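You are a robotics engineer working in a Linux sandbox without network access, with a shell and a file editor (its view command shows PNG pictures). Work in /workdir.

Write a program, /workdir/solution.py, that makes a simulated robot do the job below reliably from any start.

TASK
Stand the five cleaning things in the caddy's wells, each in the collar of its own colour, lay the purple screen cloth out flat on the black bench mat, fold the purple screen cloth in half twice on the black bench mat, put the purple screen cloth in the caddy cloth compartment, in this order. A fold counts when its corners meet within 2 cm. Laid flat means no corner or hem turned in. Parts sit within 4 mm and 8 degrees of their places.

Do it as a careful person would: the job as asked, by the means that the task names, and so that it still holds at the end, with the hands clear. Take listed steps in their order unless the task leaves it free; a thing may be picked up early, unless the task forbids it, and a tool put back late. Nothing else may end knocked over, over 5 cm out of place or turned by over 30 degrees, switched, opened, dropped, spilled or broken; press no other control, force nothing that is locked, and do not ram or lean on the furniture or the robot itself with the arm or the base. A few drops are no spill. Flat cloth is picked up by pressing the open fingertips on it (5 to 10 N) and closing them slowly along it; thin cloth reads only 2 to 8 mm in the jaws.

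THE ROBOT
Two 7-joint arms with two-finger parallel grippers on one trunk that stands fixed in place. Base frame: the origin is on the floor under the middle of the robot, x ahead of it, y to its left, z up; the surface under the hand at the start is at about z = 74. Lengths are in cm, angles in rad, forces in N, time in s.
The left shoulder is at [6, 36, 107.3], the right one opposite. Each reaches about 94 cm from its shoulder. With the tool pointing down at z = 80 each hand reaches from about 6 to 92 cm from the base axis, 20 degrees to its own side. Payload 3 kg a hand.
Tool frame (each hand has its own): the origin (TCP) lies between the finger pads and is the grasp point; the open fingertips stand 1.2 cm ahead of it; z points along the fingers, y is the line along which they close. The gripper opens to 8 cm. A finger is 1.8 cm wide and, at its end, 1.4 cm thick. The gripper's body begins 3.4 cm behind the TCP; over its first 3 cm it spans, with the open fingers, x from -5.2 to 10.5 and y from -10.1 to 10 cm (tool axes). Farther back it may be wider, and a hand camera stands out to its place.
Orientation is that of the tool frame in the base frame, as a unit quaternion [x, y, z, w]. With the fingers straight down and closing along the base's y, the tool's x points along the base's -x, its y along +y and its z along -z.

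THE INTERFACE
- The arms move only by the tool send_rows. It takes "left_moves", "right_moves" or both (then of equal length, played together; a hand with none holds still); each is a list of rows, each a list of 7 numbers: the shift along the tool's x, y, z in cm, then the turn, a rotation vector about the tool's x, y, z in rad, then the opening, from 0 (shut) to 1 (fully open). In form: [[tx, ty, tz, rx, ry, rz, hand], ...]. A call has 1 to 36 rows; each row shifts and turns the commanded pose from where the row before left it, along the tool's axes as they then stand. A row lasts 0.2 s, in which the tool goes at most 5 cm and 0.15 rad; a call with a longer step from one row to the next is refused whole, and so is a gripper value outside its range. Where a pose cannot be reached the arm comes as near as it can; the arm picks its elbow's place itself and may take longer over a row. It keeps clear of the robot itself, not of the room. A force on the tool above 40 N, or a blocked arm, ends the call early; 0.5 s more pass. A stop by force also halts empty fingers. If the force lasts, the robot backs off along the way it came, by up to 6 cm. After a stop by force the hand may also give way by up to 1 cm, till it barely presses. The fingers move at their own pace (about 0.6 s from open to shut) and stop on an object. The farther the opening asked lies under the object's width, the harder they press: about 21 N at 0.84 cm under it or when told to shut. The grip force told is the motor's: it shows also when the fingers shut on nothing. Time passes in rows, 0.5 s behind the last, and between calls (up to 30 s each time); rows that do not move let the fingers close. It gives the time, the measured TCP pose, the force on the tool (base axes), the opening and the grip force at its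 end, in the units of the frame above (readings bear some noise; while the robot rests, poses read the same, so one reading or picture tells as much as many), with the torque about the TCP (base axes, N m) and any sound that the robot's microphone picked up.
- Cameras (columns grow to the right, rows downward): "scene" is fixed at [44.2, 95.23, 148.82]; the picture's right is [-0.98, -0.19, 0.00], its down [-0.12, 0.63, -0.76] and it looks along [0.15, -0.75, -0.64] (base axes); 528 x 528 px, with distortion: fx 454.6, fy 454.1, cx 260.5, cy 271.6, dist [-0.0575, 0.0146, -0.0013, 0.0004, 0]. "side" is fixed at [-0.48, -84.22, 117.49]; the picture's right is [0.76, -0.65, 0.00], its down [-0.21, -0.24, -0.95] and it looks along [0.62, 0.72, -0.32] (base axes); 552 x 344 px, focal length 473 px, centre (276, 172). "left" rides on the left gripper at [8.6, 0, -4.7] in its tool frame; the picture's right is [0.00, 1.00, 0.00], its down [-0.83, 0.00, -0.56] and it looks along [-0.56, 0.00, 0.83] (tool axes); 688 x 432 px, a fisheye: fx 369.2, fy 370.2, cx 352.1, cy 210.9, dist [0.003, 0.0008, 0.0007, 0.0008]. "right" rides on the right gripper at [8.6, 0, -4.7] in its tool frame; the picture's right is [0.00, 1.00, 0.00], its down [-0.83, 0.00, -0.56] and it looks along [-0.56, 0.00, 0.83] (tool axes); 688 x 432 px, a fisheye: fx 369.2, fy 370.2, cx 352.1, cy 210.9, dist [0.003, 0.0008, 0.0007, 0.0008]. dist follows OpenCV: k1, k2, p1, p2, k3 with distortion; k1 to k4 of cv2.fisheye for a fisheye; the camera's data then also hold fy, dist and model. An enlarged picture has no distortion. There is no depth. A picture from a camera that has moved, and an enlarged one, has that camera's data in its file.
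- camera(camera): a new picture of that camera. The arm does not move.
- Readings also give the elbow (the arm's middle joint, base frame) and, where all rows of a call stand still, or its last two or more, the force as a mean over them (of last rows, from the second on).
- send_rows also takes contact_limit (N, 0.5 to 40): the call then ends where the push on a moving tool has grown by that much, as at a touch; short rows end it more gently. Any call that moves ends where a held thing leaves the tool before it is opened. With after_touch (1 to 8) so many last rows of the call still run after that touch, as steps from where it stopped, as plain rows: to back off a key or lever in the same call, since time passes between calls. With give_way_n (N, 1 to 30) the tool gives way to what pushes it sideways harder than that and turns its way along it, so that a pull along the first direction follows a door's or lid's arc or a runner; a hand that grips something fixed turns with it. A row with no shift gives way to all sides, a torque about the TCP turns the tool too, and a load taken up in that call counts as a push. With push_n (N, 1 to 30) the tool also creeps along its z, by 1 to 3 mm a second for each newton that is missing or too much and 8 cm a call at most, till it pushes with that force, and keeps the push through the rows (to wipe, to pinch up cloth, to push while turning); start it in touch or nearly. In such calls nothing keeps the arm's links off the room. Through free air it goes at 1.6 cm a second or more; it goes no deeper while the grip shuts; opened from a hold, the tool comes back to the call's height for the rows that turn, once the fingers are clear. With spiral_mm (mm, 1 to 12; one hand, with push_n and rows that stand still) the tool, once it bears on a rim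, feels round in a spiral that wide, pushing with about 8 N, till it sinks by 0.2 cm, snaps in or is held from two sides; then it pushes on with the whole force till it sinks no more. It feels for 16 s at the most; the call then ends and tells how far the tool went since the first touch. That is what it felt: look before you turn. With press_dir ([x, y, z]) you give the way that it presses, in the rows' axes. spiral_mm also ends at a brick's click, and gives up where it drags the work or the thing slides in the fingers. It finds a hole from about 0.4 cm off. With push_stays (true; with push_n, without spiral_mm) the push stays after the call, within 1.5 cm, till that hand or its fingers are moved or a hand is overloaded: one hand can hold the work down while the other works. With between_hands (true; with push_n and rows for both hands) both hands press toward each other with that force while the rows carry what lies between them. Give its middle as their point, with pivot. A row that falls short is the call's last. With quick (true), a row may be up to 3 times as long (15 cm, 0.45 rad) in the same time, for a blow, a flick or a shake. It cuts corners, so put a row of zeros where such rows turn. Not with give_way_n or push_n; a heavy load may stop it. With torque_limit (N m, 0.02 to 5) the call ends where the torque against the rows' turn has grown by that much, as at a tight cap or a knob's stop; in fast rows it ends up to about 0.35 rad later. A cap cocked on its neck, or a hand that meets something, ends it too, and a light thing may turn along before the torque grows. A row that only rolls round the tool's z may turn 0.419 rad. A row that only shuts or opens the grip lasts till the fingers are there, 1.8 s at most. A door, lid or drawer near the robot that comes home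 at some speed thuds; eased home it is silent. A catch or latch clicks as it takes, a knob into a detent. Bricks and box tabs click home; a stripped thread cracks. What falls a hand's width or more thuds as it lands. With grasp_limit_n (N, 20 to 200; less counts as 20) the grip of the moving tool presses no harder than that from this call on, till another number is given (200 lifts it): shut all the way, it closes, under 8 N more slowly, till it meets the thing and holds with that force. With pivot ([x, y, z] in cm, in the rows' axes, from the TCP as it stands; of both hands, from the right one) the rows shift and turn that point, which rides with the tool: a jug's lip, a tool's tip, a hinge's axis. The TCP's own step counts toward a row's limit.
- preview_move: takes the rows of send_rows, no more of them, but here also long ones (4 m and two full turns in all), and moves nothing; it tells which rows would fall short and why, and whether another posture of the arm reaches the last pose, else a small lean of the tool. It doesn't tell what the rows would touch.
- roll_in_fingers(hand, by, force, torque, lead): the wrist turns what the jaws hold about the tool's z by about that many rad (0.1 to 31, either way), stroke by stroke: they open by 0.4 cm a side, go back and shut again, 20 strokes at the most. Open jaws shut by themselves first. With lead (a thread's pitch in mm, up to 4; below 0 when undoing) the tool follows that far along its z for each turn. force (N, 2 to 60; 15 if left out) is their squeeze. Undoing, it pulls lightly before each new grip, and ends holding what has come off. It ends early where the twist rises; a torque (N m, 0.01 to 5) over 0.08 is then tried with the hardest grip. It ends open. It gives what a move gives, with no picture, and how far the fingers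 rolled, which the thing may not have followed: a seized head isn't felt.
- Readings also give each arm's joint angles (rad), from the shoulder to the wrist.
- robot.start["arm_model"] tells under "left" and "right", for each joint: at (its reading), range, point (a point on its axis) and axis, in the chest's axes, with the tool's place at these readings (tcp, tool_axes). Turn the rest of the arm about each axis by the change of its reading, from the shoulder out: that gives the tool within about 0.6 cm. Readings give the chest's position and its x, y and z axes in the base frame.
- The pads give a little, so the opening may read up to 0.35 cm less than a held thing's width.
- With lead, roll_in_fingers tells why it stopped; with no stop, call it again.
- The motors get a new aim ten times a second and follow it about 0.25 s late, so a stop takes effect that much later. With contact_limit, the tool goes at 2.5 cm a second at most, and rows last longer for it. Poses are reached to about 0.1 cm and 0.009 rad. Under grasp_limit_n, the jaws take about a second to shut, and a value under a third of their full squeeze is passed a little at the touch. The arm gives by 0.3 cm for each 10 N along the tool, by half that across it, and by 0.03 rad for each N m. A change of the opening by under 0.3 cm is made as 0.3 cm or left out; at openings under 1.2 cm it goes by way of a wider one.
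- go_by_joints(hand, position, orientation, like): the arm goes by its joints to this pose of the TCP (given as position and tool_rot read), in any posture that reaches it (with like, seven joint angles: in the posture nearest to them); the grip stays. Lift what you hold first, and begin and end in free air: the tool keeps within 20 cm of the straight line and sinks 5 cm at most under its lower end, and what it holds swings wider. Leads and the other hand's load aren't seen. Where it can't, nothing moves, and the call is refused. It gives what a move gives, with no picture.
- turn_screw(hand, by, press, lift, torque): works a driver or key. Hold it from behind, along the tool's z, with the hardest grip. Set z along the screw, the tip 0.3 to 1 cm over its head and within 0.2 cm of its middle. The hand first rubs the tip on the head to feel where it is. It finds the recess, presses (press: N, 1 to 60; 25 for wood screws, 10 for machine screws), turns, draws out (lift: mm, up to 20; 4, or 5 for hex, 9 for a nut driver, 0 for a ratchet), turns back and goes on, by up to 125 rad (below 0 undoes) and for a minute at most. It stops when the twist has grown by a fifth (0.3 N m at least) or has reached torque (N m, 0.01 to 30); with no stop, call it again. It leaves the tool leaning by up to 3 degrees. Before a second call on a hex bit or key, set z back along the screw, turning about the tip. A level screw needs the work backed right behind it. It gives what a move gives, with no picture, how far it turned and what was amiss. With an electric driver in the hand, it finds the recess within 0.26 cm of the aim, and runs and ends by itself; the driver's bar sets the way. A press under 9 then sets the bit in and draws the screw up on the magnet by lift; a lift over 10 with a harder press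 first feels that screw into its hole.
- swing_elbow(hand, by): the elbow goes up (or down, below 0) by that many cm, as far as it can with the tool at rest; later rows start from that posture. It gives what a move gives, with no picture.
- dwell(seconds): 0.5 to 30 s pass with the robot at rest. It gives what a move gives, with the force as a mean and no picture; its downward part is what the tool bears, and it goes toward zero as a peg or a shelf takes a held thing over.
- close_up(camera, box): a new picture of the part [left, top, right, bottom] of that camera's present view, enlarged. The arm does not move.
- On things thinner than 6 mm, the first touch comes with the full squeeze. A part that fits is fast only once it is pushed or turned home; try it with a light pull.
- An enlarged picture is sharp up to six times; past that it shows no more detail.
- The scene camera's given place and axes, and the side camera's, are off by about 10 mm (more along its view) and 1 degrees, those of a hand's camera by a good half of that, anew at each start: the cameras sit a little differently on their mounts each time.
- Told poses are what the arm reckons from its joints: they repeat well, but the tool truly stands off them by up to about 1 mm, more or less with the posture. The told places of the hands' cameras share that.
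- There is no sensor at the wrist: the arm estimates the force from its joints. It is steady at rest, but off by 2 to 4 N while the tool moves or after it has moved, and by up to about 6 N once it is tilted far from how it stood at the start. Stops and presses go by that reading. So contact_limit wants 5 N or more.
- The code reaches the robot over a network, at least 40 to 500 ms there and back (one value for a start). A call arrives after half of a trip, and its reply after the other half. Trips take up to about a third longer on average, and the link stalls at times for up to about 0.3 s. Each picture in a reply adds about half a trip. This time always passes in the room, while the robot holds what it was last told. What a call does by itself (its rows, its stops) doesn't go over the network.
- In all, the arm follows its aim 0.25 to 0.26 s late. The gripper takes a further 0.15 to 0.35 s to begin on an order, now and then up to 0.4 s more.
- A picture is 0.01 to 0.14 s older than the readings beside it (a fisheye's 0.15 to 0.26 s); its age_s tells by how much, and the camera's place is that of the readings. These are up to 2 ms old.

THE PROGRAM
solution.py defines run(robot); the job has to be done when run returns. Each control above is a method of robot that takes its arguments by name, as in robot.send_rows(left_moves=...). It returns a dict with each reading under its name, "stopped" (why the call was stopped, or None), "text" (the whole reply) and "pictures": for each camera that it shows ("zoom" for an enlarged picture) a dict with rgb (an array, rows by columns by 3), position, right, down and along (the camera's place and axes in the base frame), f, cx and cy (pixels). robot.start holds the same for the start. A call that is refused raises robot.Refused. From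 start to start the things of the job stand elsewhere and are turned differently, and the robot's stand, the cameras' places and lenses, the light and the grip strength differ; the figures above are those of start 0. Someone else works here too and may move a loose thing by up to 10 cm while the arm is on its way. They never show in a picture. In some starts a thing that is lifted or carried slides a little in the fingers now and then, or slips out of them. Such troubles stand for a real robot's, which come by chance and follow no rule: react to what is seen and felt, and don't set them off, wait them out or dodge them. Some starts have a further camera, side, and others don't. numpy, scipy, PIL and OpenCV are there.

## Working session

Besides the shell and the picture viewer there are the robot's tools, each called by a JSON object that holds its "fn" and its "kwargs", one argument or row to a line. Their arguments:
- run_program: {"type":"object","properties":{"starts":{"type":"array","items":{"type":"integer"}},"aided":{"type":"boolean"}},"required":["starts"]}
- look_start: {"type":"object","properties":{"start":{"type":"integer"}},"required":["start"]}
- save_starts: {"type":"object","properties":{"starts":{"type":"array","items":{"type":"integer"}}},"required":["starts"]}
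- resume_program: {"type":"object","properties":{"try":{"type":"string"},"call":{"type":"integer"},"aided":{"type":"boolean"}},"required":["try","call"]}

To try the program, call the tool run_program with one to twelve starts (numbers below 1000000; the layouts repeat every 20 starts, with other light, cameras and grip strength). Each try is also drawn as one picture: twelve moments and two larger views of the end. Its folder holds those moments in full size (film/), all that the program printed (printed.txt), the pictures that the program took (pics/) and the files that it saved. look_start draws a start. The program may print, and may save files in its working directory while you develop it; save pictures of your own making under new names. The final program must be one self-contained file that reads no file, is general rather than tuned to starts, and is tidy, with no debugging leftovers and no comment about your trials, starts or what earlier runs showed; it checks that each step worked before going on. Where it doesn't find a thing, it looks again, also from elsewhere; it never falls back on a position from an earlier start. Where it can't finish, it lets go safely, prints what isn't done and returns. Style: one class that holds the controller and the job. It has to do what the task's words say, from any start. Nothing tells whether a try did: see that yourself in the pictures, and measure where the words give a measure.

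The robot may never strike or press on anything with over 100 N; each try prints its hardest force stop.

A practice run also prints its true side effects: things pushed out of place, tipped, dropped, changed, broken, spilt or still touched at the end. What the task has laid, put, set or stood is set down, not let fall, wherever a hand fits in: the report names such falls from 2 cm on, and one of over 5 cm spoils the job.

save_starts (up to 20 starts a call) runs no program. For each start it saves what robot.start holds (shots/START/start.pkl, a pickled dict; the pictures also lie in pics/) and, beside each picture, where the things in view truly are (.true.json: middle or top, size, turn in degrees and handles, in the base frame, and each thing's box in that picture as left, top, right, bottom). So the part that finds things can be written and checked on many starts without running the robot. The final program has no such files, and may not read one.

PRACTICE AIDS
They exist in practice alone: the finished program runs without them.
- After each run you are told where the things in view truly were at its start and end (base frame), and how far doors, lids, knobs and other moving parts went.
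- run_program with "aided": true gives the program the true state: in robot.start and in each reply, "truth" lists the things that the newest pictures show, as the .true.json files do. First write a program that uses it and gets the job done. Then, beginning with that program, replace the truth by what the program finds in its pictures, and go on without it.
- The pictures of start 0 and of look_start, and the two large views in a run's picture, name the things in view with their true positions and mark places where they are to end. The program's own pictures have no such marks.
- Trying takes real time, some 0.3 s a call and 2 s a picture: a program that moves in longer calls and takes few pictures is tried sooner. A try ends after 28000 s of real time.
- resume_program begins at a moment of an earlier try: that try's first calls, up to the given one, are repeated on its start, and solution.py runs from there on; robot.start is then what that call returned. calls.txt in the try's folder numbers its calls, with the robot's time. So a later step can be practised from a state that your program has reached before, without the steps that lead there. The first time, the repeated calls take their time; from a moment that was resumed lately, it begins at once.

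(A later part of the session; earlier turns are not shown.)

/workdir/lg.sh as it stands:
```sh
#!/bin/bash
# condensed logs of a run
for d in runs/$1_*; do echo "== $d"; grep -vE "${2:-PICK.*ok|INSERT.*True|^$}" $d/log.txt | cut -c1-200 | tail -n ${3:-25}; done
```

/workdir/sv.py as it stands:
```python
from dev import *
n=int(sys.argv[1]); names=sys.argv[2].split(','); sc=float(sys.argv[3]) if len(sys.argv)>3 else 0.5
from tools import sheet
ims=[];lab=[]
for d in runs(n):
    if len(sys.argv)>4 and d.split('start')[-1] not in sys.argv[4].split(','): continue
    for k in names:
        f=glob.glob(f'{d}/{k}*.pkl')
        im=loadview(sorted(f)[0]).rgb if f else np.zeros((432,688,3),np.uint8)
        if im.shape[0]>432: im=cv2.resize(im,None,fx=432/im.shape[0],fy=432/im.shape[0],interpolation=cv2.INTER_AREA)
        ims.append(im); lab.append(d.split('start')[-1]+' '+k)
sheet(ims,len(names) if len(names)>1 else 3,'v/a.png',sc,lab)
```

{"fn": "run_program", "kwargs": {
  "starts": [2,7,11,18],
  "aided": true
}}

```text
start 2: the program ran to its end; ended at 217 s after 101 calls; force stops 0; side effects: none; picture: runs/015_start2/film.png
truly, at the start (base frame, cm): blue screen spray middle [50.7, -37.6, 79.5], turned -101.0 degrees; red screen brush middle [47.1, 37.7, 78.5], turned -71.0 degrees; green polish jar middle [51.1, 57.5, 76.9], turned -166.0 degrees; yellow swab tube middle [52.6, -44.4, 78.0], turned 46.0 degrees; orange dust blower middle [86.7, -31.6, 79.2], turned -87.0 degrees; purple screen cloth middle [60.8, -35.6, 76.1], its own corners [[55.7, -24.7, 75.7], [60.4, -33.3, 74.1], [66.3, -41.8, 74.1], [66.5, -28.1, 74.2]], 23% lying open; black bench mat top [66.4, 1.0, 74.0], turned -90.0 degrees; caddy cloth compartment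 top [62.6, 43.5, 74.5], turned 90.0 degrees; screen care caddy middle [65.2, 43.5, 75.5], turned -90.0 degrees
truly, at the end (base frame, cm): blue screen spray middle [50.7, -37.6, 79.5], turned -101.0 degrees; red screen brush middle [47.1, 37.7, 78.5], turned -71.0 degrees; green polish jar middle [51.1, 57.5, 76.9], turned -166.0 degrees; yellow swab tube middle [52.6, -44.4, 78.0], turned 46.0 degrees; orange dust blower middle [86.7, -31.6, 79.2], turned -87.0 degrees; purple screen cloth middle [54.9, 0.4, 74.5], its own corners [[49.3, -15.2, 74.1], [50.7, -12.8, 75.0], [57.7, 15.1, 74.3], [50.7, 14.5, 74.0]], 37% lying open; black bench mat top [66.4, 1.0, 74.0], turned -90.0 degrees; caddy cloth compartment top [62.6, 43.5, 74.5], turned 90.0 degrees

start 7: the program ran to its end; ended at 162 s after 66 calls; force stops 0; side effects: none; picture: runs/015_start7/film.png
truly, at the start (base frame, cm): blue screen spray middle [49.1, -35.5, 79.5], turned 11.0 degrees; red screen brush middle [47.2, 45.0, 78.5], turned -73.0 degrees; green polish jar middle [45.9, 50.3, 76.9], turned 178.0 degrees; yellow swab tube middle [73.3, -47.1, 78.0], turned -119.0 degrees; orange dust blower middle [85.0, -34.5, 79.2], turned -141.0 degrees; purple screen cloth middle [60.2, -44.7, 76.0], its own corners [[55.2, -34.9, 76.9], [61.2, -42.7, 74.1], [67.1, -46.8, 74.1], [60.3, -38.4, 76.3]], 19% lying open; black bench mat top [66.4, 1.0, 74.0], turned -90.0 degrees; caddy cloth compartment top [62.6, 43.5, 74.5], turned 90.0 degrees; screen care caddy middle [65.2, 43.5, 75.5], turned -90.0 degrees
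truly, at the end (base frame, cm): blue screen spray middle [49.1, -35.5, 79.5], turned 11.0 degrees; red screen brush middle [47.2, 45.0, 78.5], turned -73.0 degrees; green polish jar middle [45.9, 50.3, 76.9], turned 178.0 degrees; yellow swab tube middle [73.3, -47.1, 78.0], turned -119.0 degrees; orange dust blower middle [85.0, -34.5, 79.2], turned -141.0 degrees; purple screen cloth middle [64.5, -1.6, 74.6], its own corners [[52.6, -14.2, 74.1], [76.6, -13.9, 74.1], [77.0, 13.5, 74.1], [47.7, 11.3, 74.3]], 72% lying open; black bench mat top [66.4, 1.0, 74.0], turned -90.0 degrees; caddy cloth compartment top [62.6, 43.5, 74.5], turned 90.0 degrees; screen care caddy middle [65.2, 43.5, 75.5], turned -90.0 degrees; grey replacement remote middle [53.7, 65.5, 74.9], turned 2.0 degrees

start 11: the program ran to its end; ended at 248 s after 98 calls; force stops 0; side effects: none; picture: runs/015_start11/film.png
truly, at the start (base frame, cm): blue screen spray middle [51.3, -39.4, 79.5], turned 42.0 degrees; red screen brush middle [46.5, 35.5, 78.5], turned -110.0 degrees; green polish jar middle [47.9, 49.7, 76.9], turned 70.0 degrees; yellow swab tube middle [50.8, -32.0, 78.0], turned 141.0 degrees; orange dust blower middle [84.8, -34.6, 79.2], turned 163.0 degrees; purple screen cloth middle [61.3, -40.0, 75.9], its own corners [[54.5, -30.9, 75.9], [61.8, -39.1, 74.1], [66.6, -44.5, 74.1], [64.1, -29.7, 74.1]], 24% lying open; black bench mat top [66.4, 1.0, 74.0], turned -90.0 degrees; caddy cloth compartment top [62.6, 43.5, 74.5], turned 90.0 degrees; screen care caddy middle [65.2, 43.5, 75.5], turned -90.0 degrees
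truly, at the end (base frame, cm): blue screen spray middle [51.3, -39.4, 79.5], turned 42.0 degrees; red screen brush middle [46.5, 35.5, 78.5], turned -110.0 degrees; green polish jar middle [47.9, 49.7, 76.9], turned 70.0 degrees; yellow swab tube middle [50.8, -32.0, 78.0], turned 141.0 degrees; orange dust blower middle [84.8, -34.6, 79.2], turned 163.0 degrees; purple screen cloth middle [57.2, 3.5, 74.7], its own corners [[52.3, -14.9, 74.1], [68.8, -1.8, 74.5], [52.5, 12.9, 75.3], [49.0, 15.2, 74.1]], 46% lying open; black bench mat top [66.4, 1.0, 74.0], turned -90.0 degrees; caddy cloth compartment top [62.6, 43.5, 74.5], turned 90.0 degrees

start 18: the program ran to its end; ended at 139 s after 70 calls; force stops 0; side effects: none; picture: runs/015_start18/film.png
truly, at the start (base frame, cm): blue screen spray middle [47.9, -47.0, 79.5], turned 46.0 degrees; red screen brush middle [48.8, 37.8, 78.5], turned -72.0 degrees; green polish jar middle [46.8, 52.2, 76.9], turned 130.0 degrees; yellow swab tube middle [46.8, -39.4, 78.0], turned 26.0 degrees; orange dust blower middle [83.5, -38.0, 79.2], turned 66.0 degrees; purple screen cloth middle [64.1, -41.5, 76.1], its own corners [[61.7, -30.0, 76.5], [65.4, -39.0, 74.0], [72.5, -45.5, 74.1], [61.6, -35.9, 77.3]], 20% lying open; black bench mat top [66.4, 1.0, 74.0], turned -90.0 degrees; caddy cloth compartment top [62.6, 43.5, 74.5], turned 90.0 degrees; screen care caddy middle [65.2, 43.5, 75.5], turned -90.0 degrees; caddy leaflet middle [89.6, 54.0, 87.3], turned -90.0 degrees
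truly, at the end (base frame, cm): blue screen spray middle [47.9, -47.0, 79.5], turned 46.0 degrees; red screen brush middle [48.8, 37.8, 78.5], turned -72.0 degrees; green polish jar middle [46.8, 52.2, 76.9], turned 130.0 degrees; yellow swab tube middle [46.8, -39.4, 78.0], turned 26.0 degrees; orange dust blower middle [83.5, -38.0, 79.2], turned 66.0 degrees; purple screen cloth middle [60.5, -16.2, 74.9], its own corners [[55.8, -30.0, 74.3], [60.8, -15.3, 74.1], [65.8, -1.5, 78.4], [64.5, -5.7, 74.1]], 35% lying open; black bench mat top [66.4, 1.0, 74.0], turned -90.0 degrees; caddy cloth compartment top [62.6, 43.5, 74.5], turned 90.0 degrees; screen care caddy middle [65.2, 43.5, 75.5], turned -90.0 degrees; grey replacement remote middle [53.7, 65.5, 74.9], turned 2.0 degrees
```

```bash
cd /workdir && ./lg.sh 015 'pinch.*True|END'; python3 sv.py 15 a6,a7,a8 0.6
```

```text
== runs/015_start11
[26 t48] TOSS True
[28 t51] trailing ([61.4, -13.5], 99, 1.6, 1.6) true 0.3
[36 t68] pinch right [59.83, -10.36] 47 False 4.0
[46 t99] trailing ([64.8, 3.8], 87, 1.6, 37.1) true 0.4
[54 t127] stretch 35.69
[59 t138] trailing ([76.3, -3.8], 92, 0.8, 29.4) true 0.6
[65 t158] OPEN True
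[67 t166] stretch 27.78
[68 t172] LAY True
[74 t183] flat area 877 [([49.0, -16.0], 92, 0.8), ([76.2, -16.2], 87, 1.1), ([76.2, 16.1], 69, 3.2), ([47.7, 14.7], 99, 1.9)]
[74 t183]    cloth  [[49.1, -15.9, 74.1], [71.4, -14.8, 74.1], [76.9, 15.5, 74.1], [47.8, 14.4, 74.1]] 0.85 76.7
[82 t204] pinch left [75.36, 13.16] -176 False 4.0
[87 t215] STOP stopped in row 10 (left hand): the held thing left the tool; the commanded pose is now the measured one
[90 t222] take FAILED right [76.24, -16.23]
[92 t228]    cloth held [[52.3, -14.9, 74.1], [68.8, -1.8, 74.5], [52.1, 11.3, 75.7], [49.0, 15.2, 74.1]] 0.45 77.3
[98 t247] fold1 area 456 [([52.2, -14.9], 89, 0.6), ([59.4, 16.8], 84, 0.9), ([46.3, 14.7], 89, 1.3)]
[98 t247]    cloth  [[52.3, -14.9, 74.1], [68.8, -1.8, 74.5], [52.5, 12.9, 75.3], [49.0, 15.2, 74.1]] 0.46 77.4
== runs/015_start18
[26 t46] TOSS True
[28 t48] trailing None true None
[28 t48] OPEN False
[41 t76] TOSS True
[43 t79] trailing ([67.8, -21.8], 69, 4.1, 11.3) true 0.1
[53 t103] trailing ([67.3, -1.1], 63, 3.8, 32.9) true 2.0
[53 t103] OPEN False
[67 t137] pinch right [60.71, -16.48] 0 False 4.0
[67 t137] TOSS False
[70 t139] flat area 350 [([59.5, -34.3], 73, 2.0), ([66.1, 0.2], 67, 3.1), ([52.3, -9.6], 121, 2.9)]
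[70 t139]    cloth  [[55.8, -30.0, 74.3], [60.8, -15.3, 74.1], [65.8, -1.5, 78.4], [64.5, -5.7, 74.1]] 0.35 78.4
== runs/015_start2
[26 t46] TOSS True
[28 t48] trailing ([65.1, -12.0], 102, 1.4, 2.8) true 0.3
[38 t73] trailing ([63.7, 5.7], 102, 1.4, 38.9) true 0.1
[46 t96] stretch 37.6
[51 t106] trailing ([75.6, -2.8], 87, 0.9, 30.0) true 0.5
[57 t124] OPEN True
[59 t132] stretch 27.95
[60 t138] LAY True
[66 t148] flat area 886 [([47.4, -14.8], 84, 1.2), ([76.5, -15.9], 87, 1.1), ([76.2, 16.3], 78, 1.3), ([50.5, 16.5], 132, 2.8), ([47.5, 13.9], 128, 3.1)]
[66 t148]    cloth  [[47.7, -14.6, 74.1], [74.7, -13.5, 74.1], [74.2, 14.9, 74.1], [49.6, 14.3, 74.1]] 0.88 76.4
[74 t166] pinch left [72.98, 13.65] -83 False 4.0
[88 t190] pinch right [73.54, -13.93] 90 False 4.0
[96 t207]    cloth held [[49.3, -15.2, 74.1], [51.1, -12.6, 75.0], [56.1, 15.2, 74.3], [50.7, 14.5, 74.0]] 0.37 76.9
[101 t217] fold1 area 378 [([49.5, -15.3], 80, 3.1), ([60.2, -16.1], 81, 1.7), ([61.5, 16.4], 81, 1.8), ([50.6, 16.1], 125, 2.7), ([48.6, 13.4], 139, 3.4)]
[101 t217]    cloth  [[49.3, -15.2, 74.1], [50.7, -12.8, 75.0], [57.7, 15.1, 74.3], [50.7, 14.5, 74.0]] 0.37 76.9
== runs/015_start7
[26 t52] TOSS True
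[28 t54] trailing ([62.9, -13.7], 100, 1.5, 1.8) true 0.3
[38 t82] trailing ([56.6, 2.4], 92, 1.3, 35.5) true 0.2
[46 t107] stretch 33.8
[51 t117] trailing ([73.9, -6.3], 80, 1.3, 25.3) true 0.7
[57 t133] OPEN True
[59 t144] stretch 25.97
[60 t150] LAY True
[66 t162] flat area 749 [([52.4, -14.7], 94, 2.8), ([76.7, 15.2], 78, 2.0), ([47.6, 11.5], 94, 0.9)]
[66 t162]    cloth  [[52.6, -14.2, 74.1], [76.6, -13.9, 74.1], [77.0, 13.5, 74.1], [47.7, 11.3, 74.3]] 0.72 77.6
```

View /workdir/v/a.png

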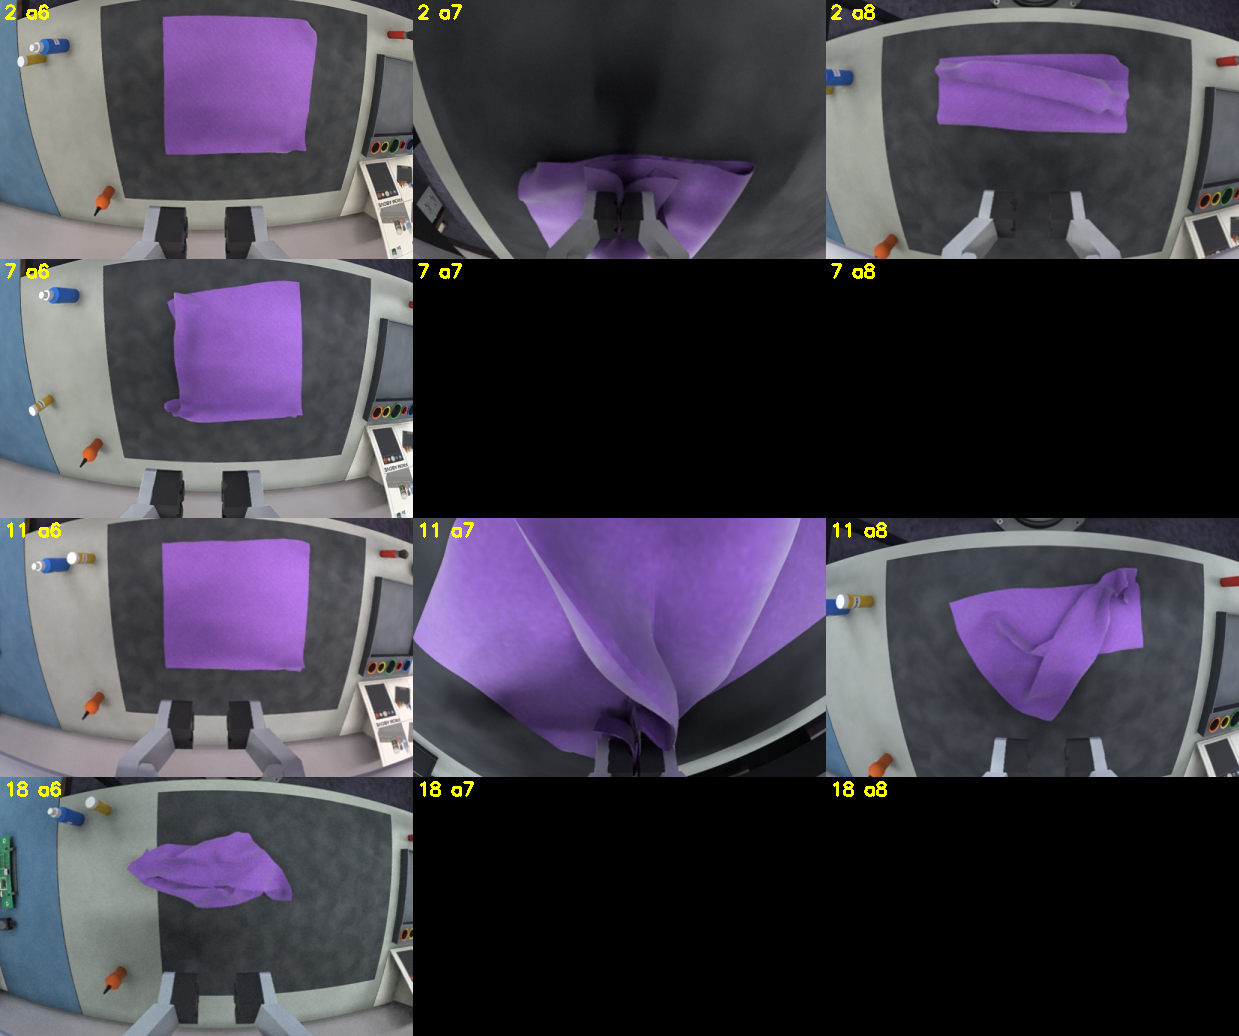

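```bash
cd /workdir && ls && wc -l src/*.py harness.py dev.py exp1.py && cat src/00_head.py src/10_geom.py src/20_motion.py
```

```text
__pycache__
_job.py
base.py
dev.py
exp1.py
exp2.py
exp_spread.py
harness.py
lg.sh
pics
runs
shots
solution.py
src
start0
sv.py
t1.py
tools.py
v
   71 src/00_head.py
   40 src/10_geom.py
  112 src/20_motion.py
  173 src/30_camera.py
  173 src/40_things.py
  258 src/50_stock.py
   51 src/60_clothsee.py
  168 src/70_cloth.py
   92 harness.py
   53 dev.py
   31 exp1.py
 1222 total
"""Stock the screen-care caddy: five things into their wells, then spread, fold and stow the cloth."""
from types import SimpleNamespace

import cv2
import numpy as np
from scipy import ndimage
from scipy.optimize import least_squares
from scipy.spatial.transform import Rotation

HANDS = ("left", "right")
SIDE = {"left": 1.0, "right": -1.0}
UP = np.array([0.0, 0.0, 1.0])
BENCH = 74.0                      # height of the bench top
TIP = 1.2                         # fingertips ahead of the TCP
MAT = np.array([45.5, 58.0])      # depth and width of the bench mat
WALL = 31.5                       # from the mat's middle to the wall behind the bench
EDGES = ((0, -1), (0, 1), (1, -1), (1, 1))

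COLLAR_TOP = 77.1
WELL_FLOOR = 74.5
WELL_ROW = 9.85                   # from the caddy's middle to its row of wells
CADDY = np.array([25.6, 20.0])

# The five things, in the order in which the hand still fits in between them. hue and spread are
# in degrees; shape lists (height, radius) from the foot up and is coloured up to `painted`; grip
# is the height at which the thing is held and width its width there; well is the place of its
# well along the row and collar the radius of its collar.
THINGS = {
    "green polish jar": SimpleNamespace(
        hue=142, spread=45, pale=0.2, shape=[(0, 1.88), (4.3, 1.88), (5.8, 1.9)],
        heel=0.2, label=(1.6, 3.9), painted=4.4, grip=5.0, width=3.8, well=-0.17, collar=2.06),
    "yellow swab tube": SimpleNamespace(
        hue=43, spread=11, pale=0.42, shape=[(0, 1.13), (6.9, 1.13), (8.0, 1.15)],
        heel=0.17, label=(3.5, 5.7), painted=6.8, grip=7.6, width=2.3, well=-4.23, collar=1.36),
    "red screen brush": SimpleNamespace(
        hue=1, spread=10, pale=0.42, shape=[(0, 0.92), (5.3, 0.92), (5.6, 0.82), (6.6, 0.82), (8.0, 1.05), (9.0, 0.5)],
        heel=0.17, label=(0, 0), painted=5.68, grip=7.7, width=2.1, well=3.61, collar=1.16),
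    "orange dust blower": SimpleNamespace(
        hue=19, spread=8, pale=0.45,
        shape=[(0, 1.32), (3.5, 1.32), (4.6, 1.69), (6.2, 1.69), (7.7, 0.6), (7.75, 0.48), (10.4, 0.22)],
        heel=0.17, label=(0, 0), painted=7.7, grip=9.2, width=0.9, well=-7.76, collar=1.6),
    "blue screen spray": SimpleNamespace(
        hue=221, spread=11, pale=0.45,
        shape=[(0, 1.58), (7.5, 1.58), (8.5, 0.97), (9.7, 0.95), (9.75, 0.63), (11.0, 0.63)],
        heel=0.17, label=(3.2, 5.5), painted=8.47, grip=9.8, width=1.9, well=7.39, collar=1.8),
}
CLOTH = 30.0                      # side of the square cloth
CELL = 0.2                        # of the maps of the cloth
PURPLE = SimpleNamespace(hue=279, spread=28, pale=0.2)

Unfinished = RuntimeError           # raised where a step cannot be completed


class Job:
    """The arm controller, the vision and the steps of the job."""

    def __init__(self, robot):
        self.robot = robot
        self.state = dict(robot.start)
        self.shoulder = {h: np.add(self.state["chest position"], self.state["arm_model"][h]["point"][0]) for h in HANDS}
        self.opening = {h: min(1.0, self.state[h + "_grip_width"] / 8) for h in HANDS}
        self.mount = {h: np.zeros(6) for h in HANDS}
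        self.balance = {h: np.ones(3) for h in HANDS}
        self.mat = None
        self.caddy = None
        self.seen = {}
        self.last_place = {}
        self.stocked = []
        self.cloth_place = None
        self.heap = np.zeros((0, 3))

    # ------------------------------------------------------------------ geometry

    @staticmethod
    def unit(v):
        v = np.asarray(v, float)
        return v / np.maximum(np.linalg.norm(v, axis=-1, keepdims=True), 1e-9)

    @staticmethod
    def heading(degrees):
        return np.array([np.cos(np.radians(degrees)), np.sin(np.radians(degrees))])

    @staticmethod
    def bearing(v):
        return float(np.degrees(np.arctan2(v[1], v[0])))

    @staticmethod
    def wrap(degrees, period=360.0):
        return (degrees + period / 2) % period - period / 2

    @staticmethod
    def tool(yaw=0.0, pitch=0.0, roll=0.0):
        """Tool axes for a stance. At zero the fingers point down and close along y, with the camera
        on the robot's side; pitch leans the fingers away from the camera, roll leans them along y."""
        turn = Rotation.from_euler("ZYX", [yaw, -pitch, roll], degrees=True).as_matrix()
        return turn @ np.diag([-1.0, 1.0, -1.0])

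    @classmethod
    def placed(cls, frame, x, y):
        """Base coordinates of a point given in a level frame (x, y, turn in degrees)."""
        along = cls.heading(frame[2])
        return np.asarray(frame[:2]) + np.multiply.outer(x, along) + np.multiply.outer(y, [-along[1], along[0]])

    def on_mat(self, x, y):
        return self.placed(self.mat, x, y)

    @staticmethod
    def at_height(points, height):
        points = np.asarray(points, float)[..., :2]
        return np.concatenate([points, np.full_like(points[..., :1], height)], -1)

    # ------------------------------------------------------------------ arms

    def call(self, name, **arguments):
        reply = getattr(self.robot, name)(**arguments)
        self.state.update(reply)
        return reply

    def position(self, hand):
        return np.array(self.state[hand + "_position"], float)

    def orientation(self, hand):
        return Rotation.from_quat(self.state[hand + "_tool_rot"]).as_matrix()

    def width(self, hand):
        return float(self.state[hand + "_grip_width"])

    def force(self, hand):
        return np.array(self.state[hand + "_wrist_force"], float)

    def azimuth(self, hand, position):
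        return self.bearing(np.asarray(position)[:2] - self.shoulder[hand][:2])

    def stance(self, hand):
        """The tool's (yaw, pitch, roll), with the yaw counted as far as the wrist is wound."""
        axes = self.orientation(hand) @ np.diag([-1.0, 1.0, -1.0])
        yaw, pitch, roll = Rotation.from_matrix(axes).as_euler("ZYX", degrees=True)
        wound = self.azimuth(hand, self.position(hand)) + SIDE[hand] * np.degrees(self.state[hand + "_joint angles"][6])
        return np.array([wound + self.wrap(yaw - wound), -pitch, roll])

    def reaches(self, hand, position, stance, margin=0.0):
        """Whether the arm is long enough for this pose and its wrist turns that far."""
        along = self.tool(*stance)[:, 2]
        flange = np.asarray(position) - 20.7 * along - self.shoulder[hand]
        ahead = flange @ along
        stretch = np.hypot(ahead, np.linalg.norm(flange - ahead * along) - 8.8)
        wound = SIDE[hand] * (stance[0] - self.azimuth(hand, position))
        return 26 < stretch < 70.6 - margin and -195 < wound < 105

    def rows(self, step, turn, paths):
        """Rows for waypoints (position, stance, opening); None or a missing item keeps the former value."""
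        now = {h: (self.position(h), self.stance(h), self.opening[h]) for h in paths}
        rows = {h: [] for h in paths}
        for k in range(max(len(path) for path in paths.values())):
            goal, count = {}, 1
            for h, path in paths.items():
                position, stance, opening = (*path[min(k, len(path) - 1)], None, None)[:3]
                goal[h] = (now[h][0] if position is None else np.array(position, float),
                           now[h][1] if stance is None else np.array([*stance, 0.0, 0.0][:3]),
                           now[h][2] if opening is None else float(np.clip(opening, 0, 1)))
                swing = np.abs(goal[h][1] - now[h][1])
                needed = max(np.linalg.norm(goal[h][0] - now[h][0]) / step, np.hypot(swing[1], swing[0] + swing[2]) / turn)
                count = max(count, int(np.ceil(needed - 1e-6)))
            for h in paths:
                axes = [self.tool(*stance) for stance in np.linspace(now[h][1], goal[h][1], count + 1)]
                for before, after in zip(axes, axes[1:]):
                    shift = before.T @ (goal[h][0] - now[h][0]) / count
                    spin = Rotation.from_matrix(before.T @ after).as_rotvec()
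                    rows[h].append([*shift.tolist(), *spin.tolist(), goal[h][2]])
            now = goal
        return rows

    def move(self, step=4.0, turn=8.0, rest=0, options=None, **paths):
        """Lead one or both hands through waypoints; returns why the arm stopped early, or None."""
        rows = self.rows(step, turn, paths)
        return self.send({h: r + [[0.0] * 6 + r[-1][6:]] * rest for h, r in rows.items()}, **(options or {}))

    def send(self, rows, **options):
        for first in range(0, len(next(iter(rows.values()))), 36):
            part = {h + "_moves": r[first:first + 36] for h, r in rows.items()}
            stopped = self.call("send_rows", **part, **options)["stopped"]
            for h in rows:
                self.opening[h] = part[h + "_moves"][-1][6]
            if stopped:
                return stopped
        return None

    def go(self, hand, position, stance=None, opening=None, **how):
        return self.move(**{hand: [(position, stance, opening)]}, **how)

    def settle(self, hand, position, stance):
        """Close the last millimetres to a pose."""
        for _ in range(3):
            off = Rotation.from_matrix(self.orientation(hand).T @ self.tool(*stance)).magnitude()
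            if np.linalg.norm(self.position(hand) - position) < 0.07 and off < 0.012:
                return
            self.go(hand, position, stance, step=1.0)

    def travel(self, hand, position, stance, opening=None, level=92.0):
        """Go to a pose by a way that stays above everything on the bench."""
        here = self.position(hand)
        level = max(min(here[2], position[2]), min(level, max(here[2], position[2])), 89.0)
        path = [(self.at_height(here, level),)] if here[2] < level - 0.5 else []
        path += [(self.at_height(position, max(level, position[2])), stance, opening)]
        path += [(position,)] if position[2] < level - 1e-6 else []
        return self.move(rest=1, **{hand: path})

    def twisted(self, hand):
        """How far the arm has drifted from holding its elbow straight up."""
        return abs(self.state[hand + "_joint angles"][2])

    def park(self, hand):
        """Take an empty hand up and aside, and set its elbow straight."""
        place = np.array([max(self.mat[0] - 22, 42), SIDE[hand] * 40, 104.0])
        if np.linalg.norm(self.position(hand) - place) > 2:
            self.travel(hand, place, (0, 0), 1.0)
        if self.twisted(hand) > 0.35:
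            try:
                self.call("go_by_joints", hand=hand, position=place.tolist(), orientation=[0.0, 1.0, 0.0, 0.0],
                          like=[0.0, -0.35, 0.0, 2.5, 0.0, 1.0, 0.0])
            except self.robot.Refused:
                print(f"the {hand} arm keeps its posture")
```

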